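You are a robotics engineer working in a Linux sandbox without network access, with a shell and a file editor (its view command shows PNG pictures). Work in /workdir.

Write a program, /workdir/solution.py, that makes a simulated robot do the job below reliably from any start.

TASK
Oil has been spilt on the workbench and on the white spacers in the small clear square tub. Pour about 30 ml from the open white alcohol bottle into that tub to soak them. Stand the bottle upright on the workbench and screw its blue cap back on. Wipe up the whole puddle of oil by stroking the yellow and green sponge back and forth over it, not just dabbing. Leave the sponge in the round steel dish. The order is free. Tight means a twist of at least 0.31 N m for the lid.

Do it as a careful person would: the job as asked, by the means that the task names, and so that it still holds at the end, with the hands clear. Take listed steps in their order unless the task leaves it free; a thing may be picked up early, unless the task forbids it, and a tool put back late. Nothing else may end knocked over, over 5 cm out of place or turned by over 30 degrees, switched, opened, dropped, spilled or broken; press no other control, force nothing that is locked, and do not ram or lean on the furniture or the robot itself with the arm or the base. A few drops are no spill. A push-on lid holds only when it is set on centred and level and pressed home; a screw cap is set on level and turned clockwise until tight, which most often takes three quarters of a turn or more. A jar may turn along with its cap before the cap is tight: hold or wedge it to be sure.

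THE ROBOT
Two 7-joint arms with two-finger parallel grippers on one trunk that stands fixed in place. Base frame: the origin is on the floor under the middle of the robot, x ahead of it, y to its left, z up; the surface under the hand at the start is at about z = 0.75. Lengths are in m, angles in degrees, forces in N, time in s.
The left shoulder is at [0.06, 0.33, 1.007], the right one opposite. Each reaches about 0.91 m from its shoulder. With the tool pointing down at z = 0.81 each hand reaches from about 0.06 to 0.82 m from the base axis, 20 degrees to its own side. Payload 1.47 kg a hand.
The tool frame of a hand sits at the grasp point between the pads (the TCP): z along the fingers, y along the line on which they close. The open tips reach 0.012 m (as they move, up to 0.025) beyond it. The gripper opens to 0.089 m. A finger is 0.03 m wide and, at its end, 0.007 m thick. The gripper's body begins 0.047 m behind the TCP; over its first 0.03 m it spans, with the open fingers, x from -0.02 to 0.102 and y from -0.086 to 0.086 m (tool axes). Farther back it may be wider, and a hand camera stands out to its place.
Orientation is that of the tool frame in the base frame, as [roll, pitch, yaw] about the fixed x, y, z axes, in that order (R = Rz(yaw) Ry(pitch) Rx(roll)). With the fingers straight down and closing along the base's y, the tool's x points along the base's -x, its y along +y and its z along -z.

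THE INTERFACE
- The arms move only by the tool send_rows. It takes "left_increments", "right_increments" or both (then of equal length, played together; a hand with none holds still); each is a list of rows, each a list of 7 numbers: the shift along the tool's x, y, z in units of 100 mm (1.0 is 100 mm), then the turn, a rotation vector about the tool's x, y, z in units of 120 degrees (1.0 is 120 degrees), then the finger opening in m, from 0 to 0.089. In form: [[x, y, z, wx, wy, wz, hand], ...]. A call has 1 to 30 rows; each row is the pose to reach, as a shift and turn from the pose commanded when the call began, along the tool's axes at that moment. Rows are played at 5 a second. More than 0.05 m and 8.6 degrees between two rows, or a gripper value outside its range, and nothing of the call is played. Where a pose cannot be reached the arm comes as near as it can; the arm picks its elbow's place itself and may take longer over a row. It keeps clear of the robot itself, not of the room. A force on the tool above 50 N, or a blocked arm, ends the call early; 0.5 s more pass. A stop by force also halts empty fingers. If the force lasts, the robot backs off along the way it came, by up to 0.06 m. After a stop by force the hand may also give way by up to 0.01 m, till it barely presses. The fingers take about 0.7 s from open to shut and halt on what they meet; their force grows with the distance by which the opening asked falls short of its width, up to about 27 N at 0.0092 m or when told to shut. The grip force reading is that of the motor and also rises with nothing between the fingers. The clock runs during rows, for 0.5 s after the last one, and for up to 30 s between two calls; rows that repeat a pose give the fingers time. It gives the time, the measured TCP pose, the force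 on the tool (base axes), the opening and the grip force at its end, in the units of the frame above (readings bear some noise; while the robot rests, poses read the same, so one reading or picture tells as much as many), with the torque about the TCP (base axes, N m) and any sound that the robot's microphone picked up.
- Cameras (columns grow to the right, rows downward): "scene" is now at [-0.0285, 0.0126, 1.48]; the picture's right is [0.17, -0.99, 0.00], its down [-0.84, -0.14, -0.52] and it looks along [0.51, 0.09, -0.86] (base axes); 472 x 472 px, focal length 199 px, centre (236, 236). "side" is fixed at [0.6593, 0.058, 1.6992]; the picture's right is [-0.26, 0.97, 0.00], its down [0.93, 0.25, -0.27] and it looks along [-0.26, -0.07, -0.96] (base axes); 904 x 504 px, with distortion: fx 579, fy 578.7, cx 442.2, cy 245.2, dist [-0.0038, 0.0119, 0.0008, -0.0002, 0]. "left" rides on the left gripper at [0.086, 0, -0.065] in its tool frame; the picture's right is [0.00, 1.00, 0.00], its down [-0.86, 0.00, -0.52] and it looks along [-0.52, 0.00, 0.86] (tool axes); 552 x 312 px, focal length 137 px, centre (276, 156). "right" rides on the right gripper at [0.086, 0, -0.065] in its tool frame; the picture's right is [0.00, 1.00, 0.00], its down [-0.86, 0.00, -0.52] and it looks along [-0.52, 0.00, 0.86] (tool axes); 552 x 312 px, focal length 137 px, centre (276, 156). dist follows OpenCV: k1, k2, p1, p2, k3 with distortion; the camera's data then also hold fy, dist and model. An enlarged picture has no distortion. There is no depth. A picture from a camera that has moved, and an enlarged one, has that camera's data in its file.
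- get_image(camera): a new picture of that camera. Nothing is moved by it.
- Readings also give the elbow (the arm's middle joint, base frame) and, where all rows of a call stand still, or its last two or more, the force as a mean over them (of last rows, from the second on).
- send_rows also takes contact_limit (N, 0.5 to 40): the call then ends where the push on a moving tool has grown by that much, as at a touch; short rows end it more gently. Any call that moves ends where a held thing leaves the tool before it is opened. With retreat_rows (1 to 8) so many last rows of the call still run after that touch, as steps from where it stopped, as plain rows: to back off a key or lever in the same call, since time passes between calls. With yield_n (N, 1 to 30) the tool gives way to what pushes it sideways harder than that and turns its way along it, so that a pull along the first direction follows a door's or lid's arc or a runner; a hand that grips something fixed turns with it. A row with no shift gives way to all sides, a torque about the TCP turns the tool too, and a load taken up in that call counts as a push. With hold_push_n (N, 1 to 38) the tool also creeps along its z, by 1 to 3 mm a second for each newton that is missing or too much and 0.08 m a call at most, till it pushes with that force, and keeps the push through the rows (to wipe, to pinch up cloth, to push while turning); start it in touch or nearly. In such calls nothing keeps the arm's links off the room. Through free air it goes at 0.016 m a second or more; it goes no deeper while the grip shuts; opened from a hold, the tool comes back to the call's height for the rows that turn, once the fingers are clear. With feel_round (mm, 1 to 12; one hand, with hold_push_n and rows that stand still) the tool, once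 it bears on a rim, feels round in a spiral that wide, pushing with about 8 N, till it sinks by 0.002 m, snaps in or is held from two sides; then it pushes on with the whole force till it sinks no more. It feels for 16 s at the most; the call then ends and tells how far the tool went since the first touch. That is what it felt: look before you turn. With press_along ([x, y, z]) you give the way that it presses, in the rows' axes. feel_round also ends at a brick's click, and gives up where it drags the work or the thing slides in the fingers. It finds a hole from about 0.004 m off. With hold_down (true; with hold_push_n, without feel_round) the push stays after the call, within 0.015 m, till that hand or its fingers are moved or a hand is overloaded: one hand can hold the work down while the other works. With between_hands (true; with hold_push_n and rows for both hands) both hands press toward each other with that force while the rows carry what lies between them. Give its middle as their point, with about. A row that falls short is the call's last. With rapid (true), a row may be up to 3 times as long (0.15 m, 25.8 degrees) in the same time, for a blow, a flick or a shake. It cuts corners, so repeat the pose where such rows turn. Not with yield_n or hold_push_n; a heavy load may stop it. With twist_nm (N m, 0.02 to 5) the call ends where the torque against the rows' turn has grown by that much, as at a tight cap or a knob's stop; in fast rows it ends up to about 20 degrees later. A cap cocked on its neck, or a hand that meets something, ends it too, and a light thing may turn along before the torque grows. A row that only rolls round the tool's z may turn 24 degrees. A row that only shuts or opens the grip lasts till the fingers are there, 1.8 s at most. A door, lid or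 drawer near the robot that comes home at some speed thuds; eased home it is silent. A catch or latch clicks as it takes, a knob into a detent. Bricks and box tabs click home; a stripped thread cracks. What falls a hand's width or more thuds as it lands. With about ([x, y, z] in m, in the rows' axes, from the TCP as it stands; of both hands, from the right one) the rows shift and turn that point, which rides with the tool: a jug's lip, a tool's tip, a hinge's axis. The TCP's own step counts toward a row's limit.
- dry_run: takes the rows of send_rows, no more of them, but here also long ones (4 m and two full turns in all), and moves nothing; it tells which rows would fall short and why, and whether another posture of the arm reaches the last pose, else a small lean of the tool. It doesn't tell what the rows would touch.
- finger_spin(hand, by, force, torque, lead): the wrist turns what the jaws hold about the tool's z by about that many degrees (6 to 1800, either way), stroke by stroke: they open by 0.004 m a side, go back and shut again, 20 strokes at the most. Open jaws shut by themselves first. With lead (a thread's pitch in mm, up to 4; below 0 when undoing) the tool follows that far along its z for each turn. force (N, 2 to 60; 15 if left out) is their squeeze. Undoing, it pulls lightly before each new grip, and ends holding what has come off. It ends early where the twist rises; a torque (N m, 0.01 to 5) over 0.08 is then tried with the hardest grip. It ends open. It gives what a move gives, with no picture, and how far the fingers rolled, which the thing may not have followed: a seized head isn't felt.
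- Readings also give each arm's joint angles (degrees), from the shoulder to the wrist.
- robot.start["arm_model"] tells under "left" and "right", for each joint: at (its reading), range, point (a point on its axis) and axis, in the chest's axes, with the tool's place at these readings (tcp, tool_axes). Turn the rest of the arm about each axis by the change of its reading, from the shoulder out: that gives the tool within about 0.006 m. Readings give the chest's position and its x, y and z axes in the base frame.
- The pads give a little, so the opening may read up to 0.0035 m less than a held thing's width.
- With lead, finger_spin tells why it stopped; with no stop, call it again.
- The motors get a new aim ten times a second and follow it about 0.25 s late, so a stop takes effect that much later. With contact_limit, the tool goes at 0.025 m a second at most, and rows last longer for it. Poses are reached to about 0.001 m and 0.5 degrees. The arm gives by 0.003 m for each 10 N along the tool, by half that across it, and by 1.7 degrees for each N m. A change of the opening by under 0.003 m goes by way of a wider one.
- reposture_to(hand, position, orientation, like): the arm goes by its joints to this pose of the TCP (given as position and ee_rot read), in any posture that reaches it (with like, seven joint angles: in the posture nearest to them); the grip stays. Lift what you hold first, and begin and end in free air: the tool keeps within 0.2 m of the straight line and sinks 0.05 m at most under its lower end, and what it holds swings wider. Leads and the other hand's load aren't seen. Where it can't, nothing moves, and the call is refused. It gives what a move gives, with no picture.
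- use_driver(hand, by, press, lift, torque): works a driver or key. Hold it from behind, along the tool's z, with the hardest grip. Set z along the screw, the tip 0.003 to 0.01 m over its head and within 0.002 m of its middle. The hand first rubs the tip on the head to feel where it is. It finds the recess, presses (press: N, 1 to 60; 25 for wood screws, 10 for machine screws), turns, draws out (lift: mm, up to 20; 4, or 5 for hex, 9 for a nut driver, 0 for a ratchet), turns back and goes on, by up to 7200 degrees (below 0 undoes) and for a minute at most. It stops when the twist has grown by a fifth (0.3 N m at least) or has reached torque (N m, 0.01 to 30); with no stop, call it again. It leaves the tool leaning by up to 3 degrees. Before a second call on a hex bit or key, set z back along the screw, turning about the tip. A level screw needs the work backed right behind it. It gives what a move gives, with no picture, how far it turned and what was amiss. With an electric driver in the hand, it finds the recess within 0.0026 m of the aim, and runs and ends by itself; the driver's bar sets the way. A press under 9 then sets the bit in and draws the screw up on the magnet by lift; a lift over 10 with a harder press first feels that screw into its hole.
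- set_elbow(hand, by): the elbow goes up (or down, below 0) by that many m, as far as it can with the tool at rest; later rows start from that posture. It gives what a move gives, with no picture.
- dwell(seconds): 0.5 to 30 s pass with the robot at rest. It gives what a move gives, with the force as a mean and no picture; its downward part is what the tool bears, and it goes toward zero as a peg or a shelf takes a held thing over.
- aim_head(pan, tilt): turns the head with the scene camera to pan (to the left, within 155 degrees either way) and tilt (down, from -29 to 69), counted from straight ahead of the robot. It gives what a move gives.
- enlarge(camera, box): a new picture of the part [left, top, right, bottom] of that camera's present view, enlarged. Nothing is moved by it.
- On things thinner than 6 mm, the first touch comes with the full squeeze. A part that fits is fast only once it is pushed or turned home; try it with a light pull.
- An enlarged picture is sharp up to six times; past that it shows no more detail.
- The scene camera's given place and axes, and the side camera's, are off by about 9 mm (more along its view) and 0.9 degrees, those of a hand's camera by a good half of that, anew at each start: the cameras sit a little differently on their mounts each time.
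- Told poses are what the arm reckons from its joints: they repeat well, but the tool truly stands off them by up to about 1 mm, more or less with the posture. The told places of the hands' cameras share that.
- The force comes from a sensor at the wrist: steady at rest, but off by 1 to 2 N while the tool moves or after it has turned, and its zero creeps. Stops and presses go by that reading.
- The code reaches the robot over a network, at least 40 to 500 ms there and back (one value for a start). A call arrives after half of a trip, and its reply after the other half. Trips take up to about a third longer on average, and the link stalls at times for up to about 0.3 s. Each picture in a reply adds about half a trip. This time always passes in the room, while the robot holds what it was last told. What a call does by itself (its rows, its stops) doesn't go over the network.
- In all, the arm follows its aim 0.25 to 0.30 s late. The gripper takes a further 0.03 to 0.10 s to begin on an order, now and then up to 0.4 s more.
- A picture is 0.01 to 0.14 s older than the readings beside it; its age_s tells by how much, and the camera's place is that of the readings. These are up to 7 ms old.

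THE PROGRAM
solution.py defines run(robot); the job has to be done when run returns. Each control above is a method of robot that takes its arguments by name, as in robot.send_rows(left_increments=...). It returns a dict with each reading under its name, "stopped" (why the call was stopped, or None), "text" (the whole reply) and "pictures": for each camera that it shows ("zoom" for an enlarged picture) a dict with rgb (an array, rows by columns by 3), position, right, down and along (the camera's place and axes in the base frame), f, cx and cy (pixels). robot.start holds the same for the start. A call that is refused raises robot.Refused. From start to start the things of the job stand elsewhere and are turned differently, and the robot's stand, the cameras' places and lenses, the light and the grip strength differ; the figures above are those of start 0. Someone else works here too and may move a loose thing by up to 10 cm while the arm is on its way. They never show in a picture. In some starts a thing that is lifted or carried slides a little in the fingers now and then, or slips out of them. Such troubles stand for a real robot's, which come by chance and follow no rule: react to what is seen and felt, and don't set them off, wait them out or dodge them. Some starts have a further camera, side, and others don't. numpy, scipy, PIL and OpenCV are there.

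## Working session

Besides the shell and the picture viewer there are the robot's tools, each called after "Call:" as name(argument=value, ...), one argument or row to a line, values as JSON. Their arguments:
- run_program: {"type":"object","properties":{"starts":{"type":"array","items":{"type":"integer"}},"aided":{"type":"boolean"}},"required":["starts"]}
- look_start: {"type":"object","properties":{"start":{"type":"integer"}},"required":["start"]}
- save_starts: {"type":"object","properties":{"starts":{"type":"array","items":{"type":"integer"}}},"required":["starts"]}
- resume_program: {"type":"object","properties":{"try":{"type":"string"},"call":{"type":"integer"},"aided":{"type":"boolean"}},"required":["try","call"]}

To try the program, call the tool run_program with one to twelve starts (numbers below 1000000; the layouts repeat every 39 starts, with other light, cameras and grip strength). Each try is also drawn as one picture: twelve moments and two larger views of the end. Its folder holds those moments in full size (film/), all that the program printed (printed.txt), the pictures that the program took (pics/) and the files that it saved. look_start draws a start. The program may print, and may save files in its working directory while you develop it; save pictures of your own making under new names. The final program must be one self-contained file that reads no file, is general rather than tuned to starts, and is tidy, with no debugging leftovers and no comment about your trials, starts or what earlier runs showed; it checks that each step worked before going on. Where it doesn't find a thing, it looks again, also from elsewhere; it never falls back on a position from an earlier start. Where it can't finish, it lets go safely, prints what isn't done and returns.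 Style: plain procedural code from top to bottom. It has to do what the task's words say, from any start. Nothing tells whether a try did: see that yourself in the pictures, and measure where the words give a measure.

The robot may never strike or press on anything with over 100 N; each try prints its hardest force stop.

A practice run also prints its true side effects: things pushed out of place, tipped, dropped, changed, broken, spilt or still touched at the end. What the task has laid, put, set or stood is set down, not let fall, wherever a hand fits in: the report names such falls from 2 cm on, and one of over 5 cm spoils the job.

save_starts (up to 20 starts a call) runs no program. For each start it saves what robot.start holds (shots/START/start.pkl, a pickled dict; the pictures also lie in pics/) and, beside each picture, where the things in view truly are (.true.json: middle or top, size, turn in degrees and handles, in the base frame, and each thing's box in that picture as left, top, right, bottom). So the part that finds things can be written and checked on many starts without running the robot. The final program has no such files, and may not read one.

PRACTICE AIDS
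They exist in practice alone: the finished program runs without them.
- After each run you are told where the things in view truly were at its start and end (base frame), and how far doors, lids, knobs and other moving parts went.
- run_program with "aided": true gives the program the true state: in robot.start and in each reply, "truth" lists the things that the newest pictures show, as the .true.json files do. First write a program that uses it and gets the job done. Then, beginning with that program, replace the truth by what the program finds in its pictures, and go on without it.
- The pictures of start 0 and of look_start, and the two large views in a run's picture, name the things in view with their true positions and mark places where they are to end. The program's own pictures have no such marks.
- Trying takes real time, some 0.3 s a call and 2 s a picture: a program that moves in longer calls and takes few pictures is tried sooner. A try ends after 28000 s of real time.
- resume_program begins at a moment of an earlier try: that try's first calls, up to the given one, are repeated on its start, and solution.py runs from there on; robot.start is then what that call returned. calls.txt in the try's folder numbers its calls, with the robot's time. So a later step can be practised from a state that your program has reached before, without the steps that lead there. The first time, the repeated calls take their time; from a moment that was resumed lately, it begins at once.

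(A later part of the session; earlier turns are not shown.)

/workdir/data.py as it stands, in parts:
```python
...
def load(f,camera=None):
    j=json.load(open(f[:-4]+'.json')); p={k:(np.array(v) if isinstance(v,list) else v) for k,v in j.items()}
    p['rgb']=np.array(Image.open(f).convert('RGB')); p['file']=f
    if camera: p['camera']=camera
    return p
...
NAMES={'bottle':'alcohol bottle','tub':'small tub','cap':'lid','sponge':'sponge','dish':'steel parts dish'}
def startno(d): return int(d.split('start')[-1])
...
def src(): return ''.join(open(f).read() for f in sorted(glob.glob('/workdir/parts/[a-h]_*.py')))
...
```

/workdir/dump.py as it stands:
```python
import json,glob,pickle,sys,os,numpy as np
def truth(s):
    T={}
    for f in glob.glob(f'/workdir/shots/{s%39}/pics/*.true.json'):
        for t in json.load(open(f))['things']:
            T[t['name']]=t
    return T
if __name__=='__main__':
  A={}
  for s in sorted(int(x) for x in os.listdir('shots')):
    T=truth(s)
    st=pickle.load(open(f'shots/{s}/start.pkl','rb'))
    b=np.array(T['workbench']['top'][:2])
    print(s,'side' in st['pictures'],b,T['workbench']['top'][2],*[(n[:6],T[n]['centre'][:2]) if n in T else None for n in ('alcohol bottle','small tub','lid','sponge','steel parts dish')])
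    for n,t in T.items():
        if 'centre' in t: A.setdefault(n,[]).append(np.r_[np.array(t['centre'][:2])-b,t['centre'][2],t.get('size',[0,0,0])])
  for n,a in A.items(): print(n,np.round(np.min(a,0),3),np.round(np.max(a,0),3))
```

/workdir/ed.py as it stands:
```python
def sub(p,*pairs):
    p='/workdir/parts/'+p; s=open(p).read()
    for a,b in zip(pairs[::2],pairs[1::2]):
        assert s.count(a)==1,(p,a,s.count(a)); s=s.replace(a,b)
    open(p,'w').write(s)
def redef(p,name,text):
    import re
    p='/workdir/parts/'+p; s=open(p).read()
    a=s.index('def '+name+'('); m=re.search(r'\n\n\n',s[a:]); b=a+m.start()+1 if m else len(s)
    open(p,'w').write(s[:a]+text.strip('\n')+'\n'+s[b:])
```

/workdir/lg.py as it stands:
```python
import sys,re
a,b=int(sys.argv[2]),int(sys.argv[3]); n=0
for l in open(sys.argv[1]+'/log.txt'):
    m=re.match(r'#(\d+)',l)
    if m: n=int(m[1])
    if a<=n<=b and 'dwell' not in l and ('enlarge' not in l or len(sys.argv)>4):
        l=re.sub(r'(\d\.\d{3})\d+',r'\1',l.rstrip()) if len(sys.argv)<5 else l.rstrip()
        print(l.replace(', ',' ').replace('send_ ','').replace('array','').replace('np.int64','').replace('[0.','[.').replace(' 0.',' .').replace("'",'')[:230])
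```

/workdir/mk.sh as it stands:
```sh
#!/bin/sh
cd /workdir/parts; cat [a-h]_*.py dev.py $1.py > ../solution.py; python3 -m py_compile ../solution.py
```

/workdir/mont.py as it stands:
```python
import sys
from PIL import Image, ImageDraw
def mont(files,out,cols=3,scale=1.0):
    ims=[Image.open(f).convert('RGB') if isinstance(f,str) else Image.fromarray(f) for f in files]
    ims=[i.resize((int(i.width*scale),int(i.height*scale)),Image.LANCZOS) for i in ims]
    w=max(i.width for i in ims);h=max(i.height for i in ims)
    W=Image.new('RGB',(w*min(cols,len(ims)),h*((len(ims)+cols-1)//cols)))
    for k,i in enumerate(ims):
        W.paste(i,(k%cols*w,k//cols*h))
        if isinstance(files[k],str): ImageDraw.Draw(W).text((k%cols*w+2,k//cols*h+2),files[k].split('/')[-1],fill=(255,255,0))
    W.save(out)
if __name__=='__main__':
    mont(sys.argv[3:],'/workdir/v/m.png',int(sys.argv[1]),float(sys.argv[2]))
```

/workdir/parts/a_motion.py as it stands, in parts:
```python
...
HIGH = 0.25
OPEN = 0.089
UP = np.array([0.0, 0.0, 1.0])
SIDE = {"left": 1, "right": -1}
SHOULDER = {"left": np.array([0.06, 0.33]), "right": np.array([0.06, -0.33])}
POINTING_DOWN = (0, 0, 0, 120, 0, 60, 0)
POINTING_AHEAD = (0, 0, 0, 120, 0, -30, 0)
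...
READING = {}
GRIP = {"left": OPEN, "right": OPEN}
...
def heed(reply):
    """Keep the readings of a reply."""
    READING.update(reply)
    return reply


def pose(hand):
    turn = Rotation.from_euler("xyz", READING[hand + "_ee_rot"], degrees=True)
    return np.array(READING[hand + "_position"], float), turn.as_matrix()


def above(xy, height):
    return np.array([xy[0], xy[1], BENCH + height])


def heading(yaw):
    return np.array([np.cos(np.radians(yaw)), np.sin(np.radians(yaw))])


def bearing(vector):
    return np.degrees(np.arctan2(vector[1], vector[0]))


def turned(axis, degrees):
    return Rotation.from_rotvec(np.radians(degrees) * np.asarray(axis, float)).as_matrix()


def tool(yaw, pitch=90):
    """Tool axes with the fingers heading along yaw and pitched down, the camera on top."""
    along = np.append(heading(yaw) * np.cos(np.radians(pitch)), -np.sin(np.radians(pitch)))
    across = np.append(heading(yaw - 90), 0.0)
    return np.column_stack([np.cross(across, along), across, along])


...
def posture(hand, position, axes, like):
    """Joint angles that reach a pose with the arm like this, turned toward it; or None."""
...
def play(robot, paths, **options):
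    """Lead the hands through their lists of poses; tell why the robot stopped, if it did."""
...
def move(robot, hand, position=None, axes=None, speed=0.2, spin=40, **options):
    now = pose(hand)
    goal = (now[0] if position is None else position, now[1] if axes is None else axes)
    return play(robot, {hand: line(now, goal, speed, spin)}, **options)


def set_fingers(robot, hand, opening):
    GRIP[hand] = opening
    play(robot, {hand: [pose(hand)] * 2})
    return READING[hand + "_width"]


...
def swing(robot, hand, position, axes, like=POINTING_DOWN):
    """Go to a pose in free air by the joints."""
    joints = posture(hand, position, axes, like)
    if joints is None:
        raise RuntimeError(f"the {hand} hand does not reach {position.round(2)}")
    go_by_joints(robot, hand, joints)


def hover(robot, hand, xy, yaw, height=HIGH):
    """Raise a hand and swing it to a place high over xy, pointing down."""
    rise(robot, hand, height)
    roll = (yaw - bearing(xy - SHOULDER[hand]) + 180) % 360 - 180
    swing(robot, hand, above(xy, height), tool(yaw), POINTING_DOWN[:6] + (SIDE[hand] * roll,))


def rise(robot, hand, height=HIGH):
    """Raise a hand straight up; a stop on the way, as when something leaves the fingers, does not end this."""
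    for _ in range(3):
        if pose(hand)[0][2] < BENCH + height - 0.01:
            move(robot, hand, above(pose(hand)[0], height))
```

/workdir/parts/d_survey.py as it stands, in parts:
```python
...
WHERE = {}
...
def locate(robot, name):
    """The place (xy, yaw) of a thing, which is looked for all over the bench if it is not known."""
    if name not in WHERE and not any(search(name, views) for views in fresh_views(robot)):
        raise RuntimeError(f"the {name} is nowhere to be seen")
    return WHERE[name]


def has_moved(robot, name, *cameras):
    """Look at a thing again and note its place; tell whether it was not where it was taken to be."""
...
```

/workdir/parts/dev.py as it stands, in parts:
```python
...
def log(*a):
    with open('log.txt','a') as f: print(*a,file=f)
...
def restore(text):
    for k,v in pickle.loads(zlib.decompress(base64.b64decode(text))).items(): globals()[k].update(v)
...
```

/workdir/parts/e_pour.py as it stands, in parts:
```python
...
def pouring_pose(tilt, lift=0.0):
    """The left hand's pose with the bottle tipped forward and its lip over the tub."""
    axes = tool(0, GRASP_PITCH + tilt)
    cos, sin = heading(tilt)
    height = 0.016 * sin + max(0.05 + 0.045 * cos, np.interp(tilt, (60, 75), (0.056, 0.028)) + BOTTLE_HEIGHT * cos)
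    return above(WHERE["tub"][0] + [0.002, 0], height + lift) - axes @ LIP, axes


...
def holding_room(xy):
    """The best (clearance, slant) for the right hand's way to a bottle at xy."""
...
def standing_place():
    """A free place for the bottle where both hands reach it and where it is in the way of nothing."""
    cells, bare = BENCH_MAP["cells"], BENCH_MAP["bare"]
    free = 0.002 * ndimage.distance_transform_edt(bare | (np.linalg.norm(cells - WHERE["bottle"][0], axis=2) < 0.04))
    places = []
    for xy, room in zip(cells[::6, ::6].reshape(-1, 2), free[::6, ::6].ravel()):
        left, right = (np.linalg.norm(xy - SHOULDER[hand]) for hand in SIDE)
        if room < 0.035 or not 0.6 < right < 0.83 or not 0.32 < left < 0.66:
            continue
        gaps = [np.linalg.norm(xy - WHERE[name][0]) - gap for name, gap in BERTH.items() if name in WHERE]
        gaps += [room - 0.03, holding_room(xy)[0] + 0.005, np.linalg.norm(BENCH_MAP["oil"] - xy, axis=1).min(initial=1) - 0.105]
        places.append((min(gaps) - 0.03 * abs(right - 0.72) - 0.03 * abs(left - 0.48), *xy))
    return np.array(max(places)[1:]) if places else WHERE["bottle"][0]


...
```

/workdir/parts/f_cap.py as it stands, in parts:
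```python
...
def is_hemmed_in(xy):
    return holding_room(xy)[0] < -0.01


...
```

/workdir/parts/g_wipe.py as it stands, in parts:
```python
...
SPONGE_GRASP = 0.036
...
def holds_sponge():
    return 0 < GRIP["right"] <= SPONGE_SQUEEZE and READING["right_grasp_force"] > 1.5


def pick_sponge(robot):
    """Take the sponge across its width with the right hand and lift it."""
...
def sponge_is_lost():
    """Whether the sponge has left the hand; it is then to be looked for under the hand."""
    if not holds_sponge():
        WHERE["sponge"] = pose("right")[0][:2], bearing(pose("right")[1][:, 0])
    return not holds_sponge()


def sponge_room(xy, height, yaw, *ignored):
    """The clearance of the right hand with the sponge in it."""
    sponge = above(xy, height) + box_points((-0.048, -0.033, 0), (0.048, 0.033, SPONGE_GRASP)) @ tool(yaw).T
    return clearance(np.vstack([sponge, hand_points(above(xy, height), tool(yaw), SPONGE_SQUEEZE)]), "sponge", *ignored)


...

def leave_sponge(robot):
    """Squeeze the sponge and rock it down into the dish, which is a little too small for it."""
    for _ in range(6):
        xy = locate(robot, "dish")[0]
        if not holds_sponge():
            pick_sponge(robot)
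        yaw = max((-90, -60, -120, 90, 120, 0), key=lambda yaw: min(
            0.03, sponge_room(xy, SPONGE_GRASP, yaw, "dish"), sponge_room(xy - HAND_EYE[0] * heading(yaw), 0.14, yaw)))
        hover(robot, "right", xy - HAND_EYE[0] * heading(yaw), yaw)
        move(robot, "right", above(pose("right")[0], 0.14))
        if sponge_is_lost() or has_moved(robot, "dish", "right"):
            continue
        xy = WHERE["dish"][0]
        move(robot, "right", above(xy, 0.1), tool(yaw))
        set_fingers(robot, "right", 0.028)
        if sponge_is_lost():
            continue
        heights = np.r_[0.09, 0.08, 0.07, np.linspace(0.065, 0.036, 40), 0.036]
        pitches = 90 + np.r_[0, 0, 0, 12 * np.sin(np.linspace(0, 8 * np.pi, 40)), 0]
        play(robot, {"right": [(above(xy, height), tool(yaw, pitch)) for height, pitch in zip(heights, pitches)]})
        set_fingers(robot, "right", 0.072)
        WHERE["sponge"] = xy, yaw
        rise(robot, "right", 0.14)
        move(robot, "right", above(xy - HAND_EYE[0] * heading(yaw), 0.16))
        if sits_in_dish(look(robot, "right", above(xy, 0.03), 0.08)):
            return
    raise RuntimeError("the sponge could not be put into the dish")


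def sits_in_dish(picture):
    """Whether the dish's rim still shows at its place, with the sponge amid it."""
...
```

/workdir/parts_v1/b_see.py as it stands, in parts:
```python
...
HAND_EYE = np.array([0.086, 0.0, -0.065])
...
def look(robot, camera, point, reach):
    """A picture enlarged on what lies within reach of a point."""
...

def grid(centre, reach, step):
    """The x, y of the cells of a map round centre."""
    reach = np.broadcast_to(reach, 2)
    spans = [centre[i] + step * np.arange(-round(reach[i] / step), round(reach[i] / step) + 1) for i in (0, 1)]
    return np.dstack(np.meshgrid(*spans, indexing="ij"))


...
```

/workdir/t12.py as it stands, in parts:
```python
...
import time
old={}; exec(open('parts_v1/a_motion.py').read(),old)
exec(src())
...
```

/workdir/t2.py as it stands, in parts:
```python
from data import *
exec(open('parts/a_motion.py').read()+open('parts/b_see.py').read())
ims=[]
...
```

View /workdir/v/m.png

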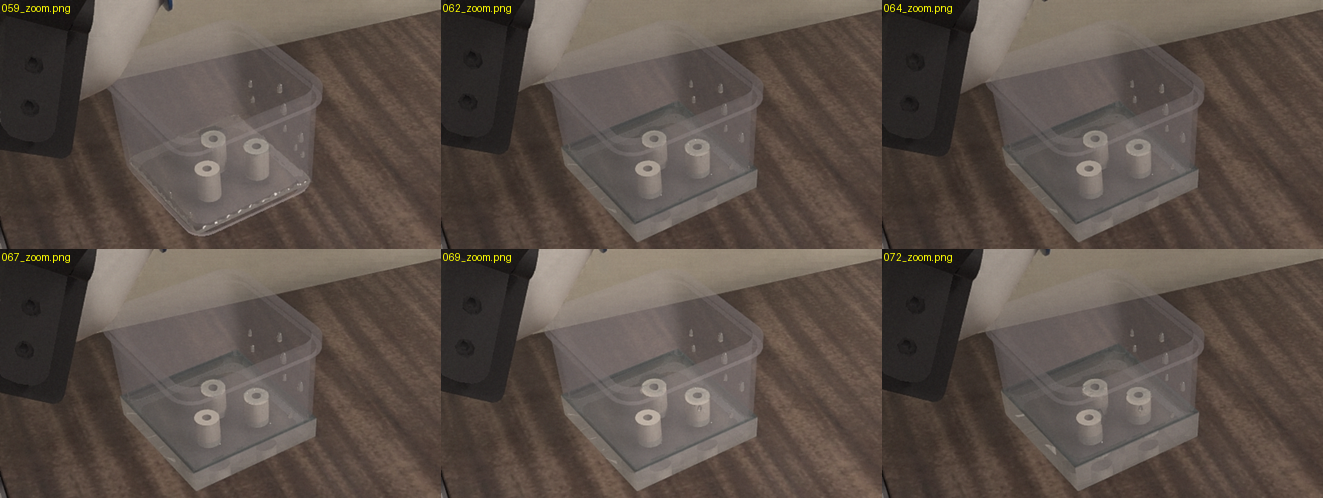

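```bash
cd /workdir && for n in 8 13 17; do awk '/== pick_cap/{p=1} /== screw_cap/{p=0} p' runs/024_start$n/log.txt | grep -v enlarge | sed 's/, / /g; s/ q \[.*\]//; s/send_ //' | cut -c1-170; echo; done
```

```text
== pick_cap -> None
#77  t 202.5 L [0.5122 0.0504 0.8178] [-180 0 117] F [-1.0 0.1 -0.3] Mz 0.0 w 28.8 24.2   
#78  t 204.7 L [0.512 0.0508 0.9809] [-180 0 117] F [-0.1 0.1 -0.1] Mz 0.0 w 28.8 23.8   
#79 repos  t 206.2 L [0.5317 0.2134 0.9813] [-180 0 141] F [0.6 0.5 0.3] Mz 0.02 w 28.8 24.0   
  spot bottle left 0.02 0.84 [0.5368 0.2124] 0
== find_mouth -> None
#81 repos  t 211.7 R [0.4277 0.1393 0.9442] [180 60 -146] F [-1.2 0.1 1.5] Mz -0.1 w 88.8 0.0   
#82  t 213.5 R [0.4502 0.1542 0.8589] [180 60 -146] F [-1.1 -0.4 1.7] Mz -0.04 w 88.8 0.0   
#83  t 215.2 R [0.4899 0.183 0.8384] [-180 60 -146] F [-1.4 0.1 1.7] Mz -0.12 w 88.8 0.1   
  spot bottle left 0.02 0.83 [0.5368 0.2124] 0
#85 {'contact_limit': 4} t 219.1 R [0.5328 0.2097 0.82] [180 60 -146] F [-0.4 0.1 -0.5] Mz -0.04 w 88.8 0.0   
#86  t 221.5 R [0.5328 0.2093 0.8198] [-180 60 -146] F [0.3 0.3 0.1] Mz -0.01 w 53.6 24.0   
== steady_bottle -> True
  spot bottle left 0.02 0.83 [0.5374 0.2114] 0
#88  t 224.2 L [0.5373 0.2111 0.9377] [-180 0 141] F [0.0 0.6 0.0] Mz 0.03 w 28.8 23.8   
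#89 {'contact_limit': 3} t 227.1 L [0.5378 0.2111 0.9262] [-180 0 141] F [-0.1 0.6 0.6] Mz 0.0 w 28.8 24.2  stopped in row 10 (left hand): the force on the tool changed b
#90 {'hold_push_n': 8 'feel_round': 4} t 233.7 L [0.5362 0.2137 0.9168] [-180 0 141] F [0.3 -0.2 1.0] Mz -0.02 w 28.8 23.8  stopped in row 10 (left hand): it sank and bea
    >> the left tool went since the first touch: [-0.0019 0.0027 -0.0095]
== seat_cap -> True
#91 {'hold_push_n': 5 'twist_nm': 0.372} t 240.8 L [0.5382 0.2122 0.9146] [180 0 -39] F [0.2 -2.4 4.1] Mz -0.06 w 28.8 23.9   
#92 {'hold_push_n': 5 'twist_nm': 0.372} t 244.8 L [0.5367 0.2121 0.9139] [-180 0 -120] F [-0.3 -0.1 0.6] Mz -0.4 w 28.8 23.9  stopped in row 15 (left hand): the torque g
#93  t 246.3 L [0.5368 0.2127 0.9138] [180 -1 -120] F [0.0 0.4 -0.5] Mz -0.16 w 28.8 23.7   
#94  t 247.9 L [0.5368 0.2125 0.9138] [-180 0 -122] F [0.4 -0.7 -0.3] Mz 0.36 w 28.8 24.3   
#95  t 249.3 L [0.537 0.2123 0.9138] [180 0 -124] F [0.4 -0.7 0.0] Mz 0.51 w 28.8 23.8   
#96  t 250.9 L [0.537 0.2122 0.9137] [180 0 -124] F [-0.2 0.0 -0.5] Mz -0.02 w 55.2 0.0   
TWIST 0.53 turns 0.72

== pick_cap -> None
#71  t 155.3 L [0.3874 0.141 0.8184] [-180 0 106] F [0.0 -0.3 -0.4] Mz 0.0 w 29.7 27.6   
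#72  t 157.1 L [0.3874 0.1411 0.9801] [-180 0 106] F [0.0 -0.2 -0.1] Mz -0.01 w 29.7 27.2   
#73 repos  t 158.9 L [0.4594 0.3934 0.9811] [180 0 164] F [-0.6 -0.5 0.1] Mz -0.09 w 29.7 27.8   
  spot bottle left 0.02 0.86 [0.4606 0.3934] 0
== find_mouth -> None
#75 repos  t 163.2 R [0.3697 0.2991 0.944] [-180 60 -134] F [-0.9 0.0 1.9] Mz -0.09 w 88.8 0.1   
#76  t 164.6 R [0.3871 0.3185 0.8588] [180 60 -134] F [-1.0 0.1 2.0] Mz -0.09 w 88.8 0.1   
#77  t 165.8 R [0.4223 0.3534 0.8391] [-180 60 -134] F [-0.7 0.0 2.0] Mz -0.07 w 88.8 0.0   
  spot bottle left 0.02 0.86 [0.4606 0.3934] 0
#79 {'contact_limit': 4} t 168.9 R [0.4574 0.3896 0.8186] [-180 60 -134] F [0.1 0.0 0.3] Mz 0.02 w 88.8 0.0   
#80  t 170.3 R [0.4576 0.3895 0.8188] [180 60 -134] F [0.0 -0.1 0.1] Mz -0.01 w 53.1 27.8   
== steady_bottle -> True
  spot bottle left 0.02 0.86 [0.4616 0.393 ] 0
#82  t 171.9 L [0.461 0.3926 0.9377] [180 0 164] F [-0.1 -0.5 0.2] Mz -0.1 w 29.7 27.4   
#83 {'contact_limit': 3} t 174.6 L [0.4621 0.3936 0.9258] [180 0 164] F [0.2 0.2 0.2] Mz 0.0 w 29.7 28.0  stopped in row 10 (left hand): the force on the tool changed by 
#84 {'hold_push_n': 8 'feel_round': 4} t 181.2 L [0.4596 0.3947 0.9163] [-180 0 164] F [0.7 -0.5 0.3] Mz 0.0 w 29.7 27.3  stopped in row 10 (left hand): it sank and bears
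    >> the left tool went since the first touch: [-0.0029 0.0011 -0.0094]
== seat_cap -> True
#85 {'hold_push_n': 5 'twist_nm': 0.372} t 188.2 L [0.461 0.3945 0.9142] [180 0 -16] F [0.9 -1.4 4.5] Mz 0.2 w 29.7 27.6   
#86 {'hold_push_n': 5 'twist_nm': 0.372} t 192.4 L [0.4599 0.3932 0.9135] [180 -1 -105] F [0.3 0.3 0.0] Mz -0.21 w 29.7 27.5  stopped in row 16 (left hand): the torque gr
#87  t 193.4 L [0.4598 0.3936 0.9135] [180 -1 -105] F [0.4 0.3 -0.1] Mz 0.01 w 29.7 27.3   
#88  t 194.5 L [0.4601 0.3937 0.9135] [180 -1 -107] F [0.8 0.0 -0.1] Mz 0.54 w 29.7 27.0   
#89  t 195.9 L [0.4601 0.3937 0.9135] [-180 -1 -107] F [0.2 -0.1 -0.6] Mz 0.09 w 54.3 0.1   
TWIST 0.45 turns 0.74

== pick_cap -> None
#71  t 162.4 L [0.4368 0.0661 0.8186] [180 0 106] F [0.1 0.0 0.1] Mz 0.0 w 29.5 28.0   
#72  t 164.3 L [0.4372 0.0659 0.9811] [180 0 106] F [0.1 -0.1 -0.2] Mz 0.0 w 29.5 27.3   
#73 repos  t 166.8 L [0.5312 0.3319 0.9807] [180 0 155] F [1.2 -0.4 0.6] Mz 0.0 w 29.5 27.9   
  spot bottle left 0.02 0.88 [0.5309 0.3315] 0
== find_mouth -> None
#75 repos  t 171.2 R [0.4295 0.2481 0.9442] [-180 60 -140] F [0.0 0.0 -0.1] Mz -0.01 w 88.7 0.1   
#76  t 172.8 R [0.4501 0.2644 0.8583] [180 60 -141] F [0.9 -0.3 -0.1] Mz 0.08 w 88.7 0.0   
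#77  t 174.1 R [0.4887 0.2965 0.84] [-180 60 -140] F [0.2 0.1 -0.1] Mz 0.01 w 88.7 0.0   
  spot bottle left 0.02 0.87 [0.5309 0.3311] 0
#79 {'contact_limit': 4} t 177.3 R [0.527 0.3281 0.8186] [180 60 -141] F [-0.1 0.0 -0.6] Mz 0.0 w 88.7 0.1   
#80  t 179.3 R [0.5268 0.3281 0.8186] [180 60 -140] F [-0.2 0.1 -0.3] Mz -0.03 w 53.3 27.9   
== steady_bottle -> True
  spot bottle left 0.02 0.88 [0.5309 0.3311] 0
#82  t 182.0 L [0.5304 0.3307 0.9385] [-180 0 155] F [1.2 -0.2 0.5] Mz 0.0 w 29.5 27.9   
#83 {'contact_limit': 3} t 186.2 L [0.5315 0.3313 0.9165] [-180 0 155] F [-0.4 -0.4 0.3] Mz 0.0 w 29.5 27.8  stopped in row 17 (left hand): the force on the tool changed 
== seat_cap -> True
#84 {'hold_push_n': 5 'twist_nm': 0.372} t 192.9 L [0.5311 0.3314 0.9144] [180 0 -25] F [-3.5 -0.1 3.9] Mz 0.01 w 29.5 27.5   
#85 {'hold_push_n': 5 'twist_nm': 0.372} t 196.6 L [0.5314 0.3313 0.9132] [180 0 -105] F [-1.4 0.8 -0.3] Mz -0.45 w 29.5 28.0  stopped in row 15 (left hand): the torque g
#86  t 197.7 L [0.5313 0.3315 0.9133] [180 0 -106] F [-1.7 0.6 -0.4] Mz -0.23 w 29.5 28.2   
#87  t 198.8 L [0.5316 0.3313 0.9133] [180 0 -107] F [-0.7 -0.4 -0.9] Mz 0.3 w 29.5 28.2   
#88  t 200.1 L [0.5318 0.3313 0.9133] [180 0 -109] F [-1.1 -0.4 -0.5] Mz 0.52 w 29.5 28.4   
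#89  t 201.4 L [0.5318 0.3313 0.9133] [180 0 -109] F [-1.2 0.3 -0.6] Mz -0.01 w 54.4 0.1   
TWIST 0.53 turns 0.72
```

```bash
cd /workdir && cat > t16.py <<'E'
from data import *
exec(src())
READING.update(pickle.load(open('shots/0/start.pkl','rb')))
for k,h in (('cap','left'),('sponge','right'),('dish','right'),('tub','left'),('tub','right'),('bottle','left')):
    D=sorted((round(float(np.linalg.norm(np.array(truth(n)[NAMES[k]]['centre'][:2])-SHOULDER[h])),3),n) for n in range(39) if NAMES[k] in truth(n))
    print(k,h,len(D),D[:4],D[-6:])
for h in (0.03,0.1,0.14,0.23,0.25):
  print(h,[max(r for r in np.arange(0.6,0.9,0.005) if posture('right',above(SHOULDER['right']+[r,0],h),tool(0,p),POINTING_DOWN) is not None).round(3) for p in (90,80,70,60)])
E
python3 t16.py
```

```text
cap left 39 [(0.384, 35), (0.398, 25), (0.417, 13), (0.424, 30)] [(0.564, 12), (0.564, 18), (0.564, 24), (0.564, 33), (0.578, 26), (0.578, 37)]
sponge right 39 [(0.312, 35), (0.324, 23), (0.345, 13), (0.347, 32)] [(0.508, 18), (0.521, 8), (0.55, 7), (0.55, 10), (0.554, 26), (0.565, 37)]
dish right 39 [(0.382, 13), (0.437, 35), (0.443, 29), (0.452, 1)] [(0.655, 0), (0.658, 34), (0.682, 7), (0.682, 10), (0.699, 37), (0.703, 26)]
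tub left 39 [(0.318, 11), (0.371, 15), (0.372, 5), (0.381, 35)] [(0.566, 8), (0.568, 33), (0.581, 37), (0.589, 6), (0.596, 38), (0.606, 26)]
tub right 39 [(0.609, 15), (0.653, 17), (0.653, 31), (0.653, 36)] [(0.91, 16), (0.916, 33), (0.94, 20), (0.965, 14), (1.002, 2), (1.011, 38)]
bottle left 39 [(0.334, 4), (0.353, 25), (0.408, 11), (0.422, 33)] [(0.604, 32), (0.615, 37), (0.625, 28), (0.665, 9), (0.7, 0), (0.734, 6)]
0.03 [np.float64(0.725), np.float64(0.765), np.float64(0.8), np.float64(0.835)]
0.1 [np.float64(0.715), np.float64(0.76), np.float64(0.8), np.float64(0.835)]
0.14 [np.float64(0.71), np.float64(0.755), np.float64(0.795), np.float64(0.835)]
0.23 [np.float64(0.685), np.float64(0.73), np.float64(0.78), np.float64(0.82)]
0.25 [np.float64(0.675), np.float64(0.725), np.float64(0.77), np.float64(0.815)]
```

```bash
cd /workdir && cat > ev.py <<'E'
# events per run: things seen away from their true start place, slips
from data import *
import re,sys
for d in sys.argv[1:]:
    if not os.path.exists(d+'/log.txt'): continue
    try: n=startno(d)%39
    except: continue
    T=truth(n); out=[]; done=set(); c=0
    for l in open(d+'/log.txt'):
        m=re.match(r'#(\d+)',l)
        if m: c=int(m[1])
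        m=re.match(r'== pick_(\w+)',l)
        if m: done.add(m[1])
        m=re.match(r'  spot (\w+) (\w+) (\S+) \S+ \[(.*)\]',l)
        if m and m[1] not in done:
            e=np.array(m[4].split(),float)-T[NAMES[m[1]]]['centre'][:2]
            if np.linalg.norm(e)>0.012: out.append(f'#{c} {m[1]} {m[2]} off {e.round(3)}')
        if re.match(r'  spot .* None',l): out.append(f'#{c}'+l.rstrip()[6:])
        if 'left the tool' in l or 'thud' in l or 'crack' in l: out.append(f'#{c} SLIP/THUD')
        if 'blocked' in l or 'short' in l or 'above 50' in l: out.append(f'#{c} '+l[-120:].strip())
    print(d,'; '.join(out)[:600])
E
python3 ev.py runs/01[4-9]* runs/02*
```

```text
runs/014_start3 #8 ed as far as the arm can: row 8 (row 8: joint 5, 6 at its end (1 is at the shoulder); short by 0.001 m and 4.0 degrees)
runs/015_start26 
runs/015_start3 
runs/016_start3 
runs/017_start26 
runs/017_start3 
runs/018_start3 #21 SLIP/THUD
runs/019_start3 
runs/020_start26 #64 d out of reach, approached as far as the arm can: row 2 (row 2: the arm is stretched; short by 0.008 m and 0.0 degrees); #65 nd out of reach, approached as far as the arm can: row 1 (row 1: the arm is stretched; short by 0.01 m and 0.0 degrees)
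runs/020_start34 
runs/021_start26 
runs/022_start26 #6 d out of reach, approached as far as the arm can: row 2 (row 2: the arm is stretched; short by 0.001 m and 8.0 degrees); #8 d out of reach, approached as far as the arm can: row 2 (row 2: the arm is stretched; short by 0.002 m and 6.0 degrees); #10 d out of reach, approached as far as the arm can: row 2 (row 2: the arm is stretched; short by 0.002 m and 7.0 degrees); #12 d out of reach, approached as far as the arm can: row 2 (row 2: the arm is stretched; short by 0.002 m and 7.0 degrees); #14 d out of reach, approached as far as the arm can: row 2 (row 2: the arm is stretched; short by 0.0
runs/023_start11 
runs/023_start15 #15 tub right off [ 0.117 -0.126]; #92 SLIP/THUD; #93 SLIP/THUD; #97 cap left 0.02 None; #98 cap left 0.13 None; #99 cap scene 0.02 None; #100 cap scene 0.13 None
runs/023_start32 
runs/023_start38 
runs/024_start10 
runs/024_start13 
runs/024_start14 
runs/024_start16 
runs/024_start17 
runs/024_start18 
runs/024_start7 
runs/024_start8 
```

```bash
cd /workdir && python3 lg.py runs/020_start26 62 66 | cut -c1-150; cat > t16.py <<'E'
from data import *
exec(src())
READING.update(pickle.load(open('shots/0/start.pkl','rb')))
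for yaw in (0,-30,-45,-60):
  out=[]
  for tilt in (58,87,95,102):
    ok=[]
    for r in np.arange(0.25,0.8,0.01):
        WHERE['tub']=np.zeros(2),0; p,a=pouring_pose(tilt); R=turned(UP,yaw)
        if posture('left',R@p+[0.06+r,0.33,0],R@a,POINTING_DOWN) is not None: ok.append(r)
    out.append((tilt,round(float(min(ok)),2),round(float(max(ok)),2)))
  print(yaw,out)
E
python3 t16.py
```

```text
#62  t 144.3 L [.840 .134 .848] [-180 -55 0] F [-0.1 .1 .1] Mz .0 w 52.5 27.8 q [42 64 -32 73 61 -2 -23]
#63  t 146.6 L [.84 .134 .960] [-180 -55 0] F [-0.3 -0.1 -1.7] Mz .02 w 52.5 28.0 q [49 56 -46 77 54 9 -14]
#64  t 147.5 R [.770 -0.15 .981] [180 -10 0] F [.5 .2 -0.1] Mz .0 w 88.8 .2 q [14 61 2 22 -5 86 15]
    >> right hand out of reach approached as far as the arm can: row 2 (row 2: the arm is stretched; short by .008 m and .0 degrees)
#65  t 148.5 R [.768 -0.151 .991] [180 -10 0] F [.1 .3 .0] Mz -0.01 w 88.8 .0 q [14 61 2 21 -5 87 15]
    >> right hand out of reach approached as far as the arm can: row 1 (row 1: the arm is stretched; short by .01 m and .0 degrees)
#66 repos  t 151.0 R [.529 -0.24 1.099] [180 -10 0] F [.1 .1 .3] Mz .0 w 88.8 .1 q [14 -8 -2 106 -2 71 12]
0 [(58, 0.25, 0.76), (87, 0.25, 0.64), (95, 0.25, 0.61), (102, 0.25, 0.58)]
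-30 [(58, 0.25, 0.75), (87, 0.25, 0.65), (95, 0.25, 0.62), (102, 0.25, 0.59)]
-45 [(58, 0.25, 0.74), (87, 0.25, 0.66), (95, 0.25, 0.64), (102, 0.25, 0.62)]
-60 [(58, 0.25, 0.73), (87, 0.25, 0.68), (95, 0.25, 0.66), (102, 0.25, 0.64)]
```

```bash
cd /workdir && for n in 8 13 17 18; do tail -13 runs/024_start$n/log.txt | head -7 | sed 's/, / /g; s/send_ //' | cut -c1-170; echo; done
```

```text
#136  t 366.5 R [0.6722 -0.1646 0.8506] [180 0 -90] F [0.1 -0.9 0.6] Mz -0.02 w 31.3 9.3 q [17 38 -2 81 1 59 104]   
#137  t 373.6 R [0.6729 -0.1608 0.8018] [-179 -10 -90] F [-0.8 1.6 7.8] Mz -0.01 w 31.9 10.9 q [22 45 -6 79 -6 58 111]   
#138  t 377.4 R [0.6745 -0.1622 0.7957] [-179 0 -90] F [-0.7 -1.0 12.8] Mz -0.01 w 32.3 13.1 q [16 42 -1 84 1 51 104]   
#139  t 380.2 R [0.6758 -0.1617 0.8] [-178 0 -90] F [0.5 -1.1 0.8] Mz -0.01 w 71.6 0.0 q [16 42 -2 84 1 51 104]   
#140  t 382.2 R [0.674 -0.1639 0.8768] [-180 0 -90] F [0.3 -0.7 0.4] Mz -0.02 w 71.6 0.1 q [16 37 -2 79 1 62 104]   
#141  t 383.4 R [0.6739 -0.1639 0.8893] [-180 0 -90] F [0.1 -0.8 0.6] Mz -0.01 w 71.6 0.0 q [16 36 -2 78 1 64 104]   
#142  t 385.2 R [0.6712 -0.0771 0.9101] [-180 0 -90] F [0.1 -0.8 0.4] Mz -0.01 w 71.6 0.0 q [23 41 -1 66 1 71 111]   

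#128  t 292.2 R [0.434 -0.2516 0.8506] [180 0 -90] F [-0.5 0.1 0.5] Mz 0.01 w 46.5 4.8 q [14 -5 -2 144 0 41 102]   
#129  t 293.6 R [0.4342 -0.2513 0.8506] [180 0 -90] F [-0.6 -0.1 0.4] Mz 0.01 w 31.2 9.5 q [14 -5 -2 144 0 41 102]   
#130  t 300.4 R [0.4368 -0.2494 0.7992] [-180 -10 -90] F [-1.4 2.2 9.3] Mz 0.02 w 32.1 11.9 q [16 4 0 143 -17 36 120]   
#131  t 303.9 R [0.438 -0.25 0.7935] [-179 0 -90] F [-1.3 -0.8 14.8] Mz 0.01 w 32.4 13.5 q [12 3 0 146 0 29 102]   
#132  t 306.3 R [0.4387 -0.2503 0.7967] [-179 0 -90] F [-0.6 0.0 0.7] Mz 0.01 w 71.7 0.0 q [12 2 0 146 0 30 103]   
#133  t 307.7 R [0.4367 -0.2508 0.88] [-180 0 -90] F [-0.5 0.0 0.6] Mz 0.03 w 71.7 0.0 q [12 -9 0 142 0 46 102]   
#134  t 309.2 R [0.4342 -0.1644 0.9094] [-180 0 -90] F [-0.6 0.0 0.5] Mz 0.0 w 71.7 0.1 q [17 -7 6 135 0 52 113]   

#129  t 302.9 R [0.5903 -0.2203 0.8508] [180 0 -90] F [0.0 0.1 -0.7] Mz 0.0 w 30.8 9.2 q [15 21 -3 109 1 49 100]   
#130  t 309.6 R [0.5917 -0.2176 0.8005] [-180 -10 -90] F [-0.7 1.3 7.3] Mz 0.0 w 31.7 11.8 q [21 28 -7 108 -8 46 110]   
#131  t 313.1 R [0.5935 -0.2191 0.7944] [-179 0 -90] F [-1.1 -0.3 13.9] Mz 0.0 w 32.4 13.3 q [14 27 -2 111 2 41 100]   
#132  t 315.7 R [0.5944 -0.2183 0.7981] [-179 1 -90] F [-0.1 0.2 -0.2] Mz 0.0 w 71.6 0.0 q [14 26 -2 111 2 41 100]   
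#133  t 317.2 R [0.5911 -0.2199 0.8781] [-180 0 -90] F [-0.1 0.1 -0.7] Mz 0.0 w 71.6 0.0 q [14 19 -3 107 1 53 100]   
#134  t 318.1 R [0.5909 -0.2201 0.8891] [-180 0 -90] F [-0.1 -0.3 -0.2] Mz 0.0 w 71.6 0.0 q [14 18 -3 106 1 54 100]   
#135  t 319.6 R [0.5906 -0.1341 0.9099] [-180 0 -90] F [0.0 0.0 -1.0] Mz -0.01 w 71.6 0.0 q [21 21 0 99 0 59 110]   

#130  t 295.6 R [0.6022 -0.2341 0.8496] [180 0 -90] F [-0.2 0.2 0.0] Mz -0.01 w 30.4 9.3 q [13 22 -3 107 2 50 98]   
#131  t 302.3 R [0.6026 -0.2329 0.8009] [-180 -10 -90] F [-0.5 1.6 6.9] Mz -0.02 w 30.8 12.0 q [19 29 -7 106 -8 46 108]   
#132  t 305.7 R [0.6041 -0.2344 0.7948] [-180 0 -90] F [-0.6 0.0 12.5] Mz -0.02 w 31.5 13.7 q [12 28 -2 109 2 42 98]   
#133  t 308.1 R [0.6055 -0.2339 0.7986] [-179 0 -90] F [0.1 0.3 0.1] Mz -0.02 w 72.4 0.1 q [12 27 -2 109 2 42 98]   
#134  t 309.7 R [0.603 -0.2353 0.8777] [180 0 -90] F [-0.3 0.0 0.0] Mz -0.01 w 72.4 0.1 q [13 20 -3 105 1 54 98]   
#135  t 310.5 R [0.6024 -0.2353 0.8899] [180 0 -90] F [-0.3 0.3 -0.3] Mz -0.01 w 72.4 0.1 q [13 19 -3 104 1 56 98]   
#136  t 312.8 R [0.6019 -0.15 0.9099] [180 0 -90] F [0.0 0.3 -0.4] Mz -0.03 w 72.4 0.1 q [19 22 -1 97 0 60 107]   
```

```bash
cd /workdir && python3 - <<'E'
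from ed import *
redef('a_motion.py','hover','''
def hover(robot, hand, xy, yaw, height=HIGH):
    """Raise a hand and swing it, pointing down, to a place high over xy or as near to that as it reaches."""
    reach = xy - SHOULDER[hand]
    xy = SHOULDER[hand] + reach * min(1, HOVER_REACH / np.linalg.norm(reach))
    roll = (yaw - bearing(reach) + 180) % 360 - 180
    rise(robot, hand, height)
    swing(robot, hand, above(xy, height), tool(yaw), POINTING_DOWN[:6] + (SIDE[hand] * roll,))


def leaning(hand, xy):
    """The turn by which a hand that points down has to lean to reach xy."""
    reach = xy - SHOULDER[hand]
    return turned(np.append(heading(bearing(reach) - 90), 0), max(0, 250 * (np.linalg.norm(reach) - 0.7)))
''')
sub('a_motion.py','OPEN = 0.089\n','OPEN = 0.089\nHOVER_REACH = 0.66\n')
sub('e_pour.py','0.32 < left < 0.66','0.32 < left < HOVER_REACH - 0.02')
sub('f_cap.py','return holding_room(xy)[0] < -0.01','return holding_room(xy)[0] < -0.01 or np.linalg.norm(xy - SHOULDER["left"]) > HOVER_REACH')
E
tail -14 runs/024_start17/calls.txt | cut -c1-100; ls runs/024_start17/*.pkl
cat > parts/s7.py <<'E'
def main(robot):
    restore(STATE); heed(robot.start); GRIP['right']=0.028
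    xy=pose('right')[0][:2]; yaw=-90
    swing(robot,'left',above(xy+0.27*heading(110),0.2),tool(-65,35),POINTING_AHEAD)
    move(robot,'left',above(xy+0.25*heading(110),0.07))
    k=[0]
    def shot():
        cv2.imwrite('side%d.png'%k[0],look(robot,'left',above(xy,0.04),0.06)['rgb'][...,::-1]); k[0]+=1
    shot()
    heights = np.r_[0.09, 0.08, 0.07, np.linspace(0.065, 0.036, 40), 0.036]
    pitches = 90 + np.r_[0, 0, 0, 12 * np.sin(np.linspace(0, 8 * np.pi, 40)), 0]
    play(robot, {"right": [(above(xy, height), tool(yaw, pitch)) for height, pitch in zip(heights, pitches)]})
    shot(); log(READING['text'])
    set_fingers(robot, "right", 0.05); shot()
    set_fingers(robot, "right", 0.072); shot(); log(READING['text'])
    set_fingers(robot, "right", 0.072); shot()
    rise(robot,'right',0.1); shot()
E
python3 mkr.py s7 $(ls runs/024_start17/state1??.pkl | tail -1)
```

```text
121 298.0 s reposture_to
122 299.5 s send_rows
123 299.7 s enlarge
124 301.4 s send_rows
125 302.9 s send_rows
126 309.6 s send_rows
127 313.1 s send_rows
128 315.7 s send_rows
129 317.2 s send_rows
130 318.1 s send_rows
131 319.6 s send_rows
132 319.8 s enlarge
133 321.4 s send_rows
134 324.2 s reposture_to
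runs/024_start17/mount.pkl
runs/024_start17/state123.pkl
runs/024_start17/state15.pkl
runs/024_start17/state64.pkl
runs/024_start17/state96.pkl
```

Call:
resume_program(
  try="024_start17",
  call=125,
)

```text
start 17: the program ran to its end; ended at 325 s after 15 calls; force stops 0; side effects: none; picture: runs/025_start17/film.png
truly, at the start (base frame, m): alcohol bottle middle [0.48, 0.05, 0.824], turned -90.0 degrees; small tub middle [0.48, 0.17, 0.771], turned -90.0 degrees; workbench top [0.72, -0.2, 0.75], turned -90.0 degrees; sponge middle [0.46, -0.25, 0.766]; steel parts dish middle [0.59, -0.22, 0.765], turned -90.0 degrees; nylon spacer middle [0.468, 0.158, 0.76], turned -90.0 degrees; nylon spacer middle [0.468, 0.182, 0.76], turned -90.0 degrees; nylon spacer middle [0.482, 0.17, 0.76], turned -90.0 degrees; lid middle [0.41, -0.01, 0.758], turned -90.0 degrees; bench scale tare button middle [0.624, 0.03, 0.769], slid to -0.0 (shut 0.0, open 0.002); pack checker middle [0.666, 0.222, 0.769], turned -90.0 degrees; wire offcut middle [0.664, -0.276, 0.751], turned -33.0 degrees; wire offcut middle [0.635, -0.36, 0.751], turned -69.0 degrees; bench scale middle [0.71, 0.085, 0.759], turned -90.0 degrees; green motor driver board middle [0.7, -0.355, 0.775], turned -90.0 degrees; board holder middle [0.7, -0.355, 0.763], turned -90.0 degrees
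truly, at the end (base frame, m): alcohol bottle middle [0.531, 0.331, 0.824], turned -57.0 degrees; small tub middle [0.48, 0.17, 0.771], turned -90.0 degrees; workbench top [0.72, -0.2, 0.75], turned -90.0 degrees; sponge middle [0.592, -0.218, 0.78]; steel parts dish middle [0.59, -0.219, 0.765], turned -90.0 degrees; bench scale tare button middle [0.624, 0.03, 0.769], slid to -0.0 (shut 0.0, open 0.002); wire offcut middle [0.664, -0.276, 0.751], turned -33.0 degrees; nylon spacer middle [0.468, 0.158, 0.76], turned -90.0 degrees; nylon spacer middle [0.481, 0.17, 0.76], turned -90.0 degrees; wire offcut middle [0.635, -0.36, 0.751], turned -69.0 degrees; nylon spacer middle [0.468, 0.182, 0.76], turned -90.0 degrees; iron cord middle [0.717, -0.11, 0.757]; green motor driver board middle [0.7, -0.355, 0.775], turned -90.0 degrees; board holder middle [0.7, -0.355, 0.763], turned -90.0 degrees; soldering iron middle [0.821, -0.22, 0.792], turned -90.0 degrees; wire offcut middle [0.774, -0.289, 0.751], turned -19.0 degrees
truly, parts that move: bench scale tare button slides from 0 (shut) to 2 (open) mm: -0 at the start, -0 to -0 on the way, -0 at the end; sprung jaw of the board holder slides from 0 (shut) to 14 (open) mm: 3.8 at the start, 3.8 to 3.8 on the way, 3.8 at the end; top drawer unit drawer slides from 0 (shut) to 455 (open) mm: 0 at the start, 0 to 0 on the way, 0 at the end
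```

```bash
cd /workdir && grep '^#' runs/025_start17/log.txt | grep -v enlarge | sed 's/, / /g; s/send_ //' | cut -c1-150; python3 mont.py 3 0.8 runs/025_start17/side*.png
```

```text
#1 repos  t 304.4 L [0.4975 0.0331 0.9503] [-180 -55 -65] F [-0.8 0.3 -1.0] Mz 0.07 w 54.4 0.1 q [22 15 -14 128 -85 -45 46]   
#2  t 306.1 L [0.5034 0.0145 0.8197] [180 -55 -65] F [-1.2 0.5 -1.0] Mz 0.1 w 54.4 0.0 q [22 35 -10 130 -60 -51 18]   
#4  t 313.1 R [0.5917 -0.2176 0.8007] [-180 -10 -90] F [-0.8 2.4 7.3] Mz 0.0 w 31.7 11.1 q [22 28 -8 108 -7 46 110]   
#5  t 316.6 R [0.593 -0.2192 0.7948] [-179 0 -90] F [-1.0 -0.3 13.3] Mz 0.01 w 32.4 14.0 q [15 27 -3 111 3 41 99]   
#7  t 319.1 R [0.5936 -0.2189 0.7989] [-179 0 -90] F [-0.4 -0.4 3.2] Mz 0.0 w 51.7 5.8 q [15 26 -3 111 3 41 99]   
#9  t 320.7 R [0.5936 -0.2188 0.7978] [-179 0 -90] F [-0.3 0.0 0.0] Mz 0.0 w 71.6 0.0 q [15 26 -3 111 3 41 99]   
#11  t 322.1 R [0.5936 -0.2188 0.7978] [-179 0 -90] F [-0.3 0.1 0.1] Mz 0.0 w 71.6 0.1 q [15 26 -3 111 3 41 99]   
#13  t 323.6 R [0.5899 -0.22 0.8382] [-180 0 -90] F [0.0 0.0 -0.4] Mz 0.01 w 71.6 0.0 q [15 22 -4 110 2 47 100]   
#14  t 324.6 R [0.5907 -0.22 0.8501] [-180 0 -90] F [-0.2 0.0 -0.2] Mz -0.01 w 71.6 0.1 q [15 21 -4 109 2 49 100]   
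```

View /workdir/v/m.png

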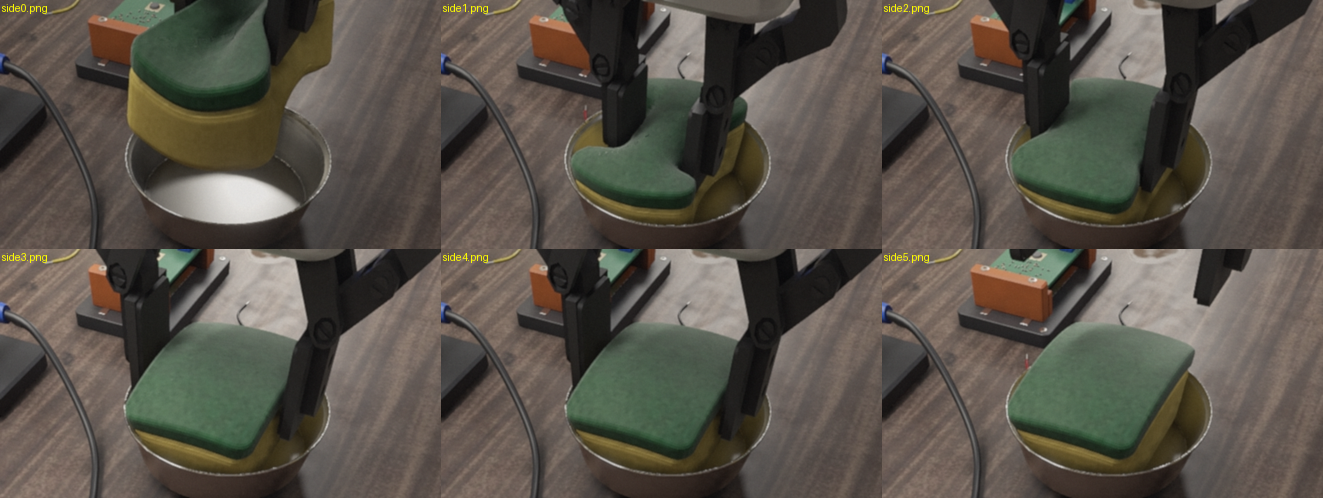

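```bash
cd /workdir && python3 - <<'E'
from ed import *
redef('g_wipe.py','leave_sponge','''
def wedge_sponge(robot, xy, yaw):
    """Squeeze the sponge, rock it down into the dish, which is a little too small for it, and press it home."""
    lean = leaning("right", xy)

    def over_dish(height, rock=0):
        return above(xy, 0) + lean @ (height * UP), lean @ tool(yaw, 90 + rock)

    move(robot, "right", *over_dish(0.09))
    set_fingers(robot, "right", 0.028)
    if sponge_is_lost():
        return
    rocking = zip(np.linspace(0.065, SPONGE_GRASP, 40), 12 * np.sin(np.linspace(0, 8 * np.pi, 40)))
    play(robot, {"right": [over_dish(0.08), over_dish(0.07)] + [over_dish(*step) for step in rocking]})
    set_fingers(robot, "right", 0.072)
    WHERE["sponge"] = xy, yaw
    move(robot, "right", *over_dish(0.1))
    set_fingers(robot, "right", 0.03)
    move(robot, "right", *over_dish(0.05), contact_limit=10)
    move(robot, "right", *over_dish(0.12))
    GRIP["right"] = OPEN


def leave_sponge(robot):
    """Put the sponge into the dish and see that it stays there."""
    for _ in range(6):
        xy = locate(robot, "dish")[0]
        if not holds_sponge():
            pick_sponge(robot)
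        yaw = max(bearing(xy - SHOULDER["right"]) + np.array([-75, 75, -50, 50, 0]), key=lambda yaw: min(
            0.03, sponge_room(xy, SPONGE_GRASP, yaw, "dish"), sponge_room(viewpoint("right", xy, yaw), 0.14, yaw)))
        beside = viewpoint("right", xy, yaw)
        hover(robot, "right", beside, yaw)
        move(robot, "right", above(beside, 0.14))
        if sponge_is_lost() or has_moved(robot, "dish", "right"):
            continue
        wedge_sponge(robot, WHERE["dish"][0], yaw)
        move(robot, "right", above(beside, 0.16), tool(yaw))
        if sits_in_dish(look(robot, "right", above(xy, 0.03), 0.08)):
            return
    raise RuntimeError("the sponge could not be put into the dish")
''')
redef('a_motion.py','hover','''
def within_reach(hand, xy):
    """The place nearest to xy over which a hand can hover."""
    reach = xy - SHOULDER[hand]
    return SHOULDER[hand] + reach * min(1, HOVER_REACH / np.linalg.norm(reach))


def hover(robot, hand, xy, yaw, height=HIGH):
    """Raise a hand and swing it, pointing down, to a place high over xy."""
    roll = (yaw - bearing(xy - SHOULDER[hand]) + 180) % 360 - 180
    rise(robot, hand, height)
    swing(robot, hand, above(within_reach(hand, xy), height), tool(yaw), POINTING_DOWN[:6] + (SIDE[hand] * roll,))
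''')
sub('b_see.py','''def grid(centre''','''def viewpoint(hand, xy, yaw):
    """The place for a hand that points down at which its camera is over xy."""
    return within_reach(hand, xy - HAND_EYE[0] * heading(yaw))


def grid(centre''')
E
python3 - <<'E'
import sys; sys.path.insert(0,'/workdir')
import os; os.chdir('/workdir')
from data import *
T=truth(7); b=np.array([0.82,-0.05])
for n in (7,13,17,0,10,35):
  T=truth(n); b=np.array(T['lid']['centre'][:2])-[-0.31,0.19]
  for k,v in T.items():
    if 'centre' in v and 'size' in v and k not in globals().setdefault('S',set()):
        c=np.array(v['centre']); r=c[:2]-b
        if r[0]<0.15 and c[2]>0.74: S.add(k); print(k,r.round(3),round(c[2],3),v['size'],v.get('yaw',v.get('turn')))
E
```

```text
alcohol bottle [-0.24  0.25] 0.824 [0.054, 0.054, 0.148] -90.0
small tub [-0.24  0.37] 0.771 [0.062, 0.062, 0.042] -90.0
steel parts dish [-0.13 -0.02] 0.765 [0.105, 0.102, 0.029] -90.0
lid [-0.31  0.19] 0.758 [0.03, 0.03, 0.016] -90.0
nylon spacer [-0.238  0.37 ] 0.76 [0.01, 0.01, 0.012] -90.0
green motor driver board [-0.02  -0.155] 0.775 [0.07, 0.046, 0.01] -90.0
board holder [-0.02  -0.155] 0.763 [0.11, 0.07, 0.027] -90.0
soldering iron [ 0.101 -0.02 ] 0.792 [0.016, 0.174, 0.016] -90.0
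iron stand [ 0.09 -0.02] 0.779 [0.072, 0.17, 0.058] -90.0
pack checker [-0.054  0.422] 0.769 [0.068, 0.096, 0.038] -90.0
wire offcut [-0.085 -0.16 ] 0.751 [0.032, 0.01, 0.002] -69.0
bench scale [-0.01   0.285] 0.759 [0.17, 0.22, 0.018] -90.0
pack charger [-0.009  0.55 ] 0.769 [0.124, 0.086, 0.038] -90.0
pack charger plug [0.04  0.708] 0.87 [0.036, 0.04, 0.043] 0.0
```

```bash
cd /workdir && ./mk.sh full
```

```text
(no output)
```

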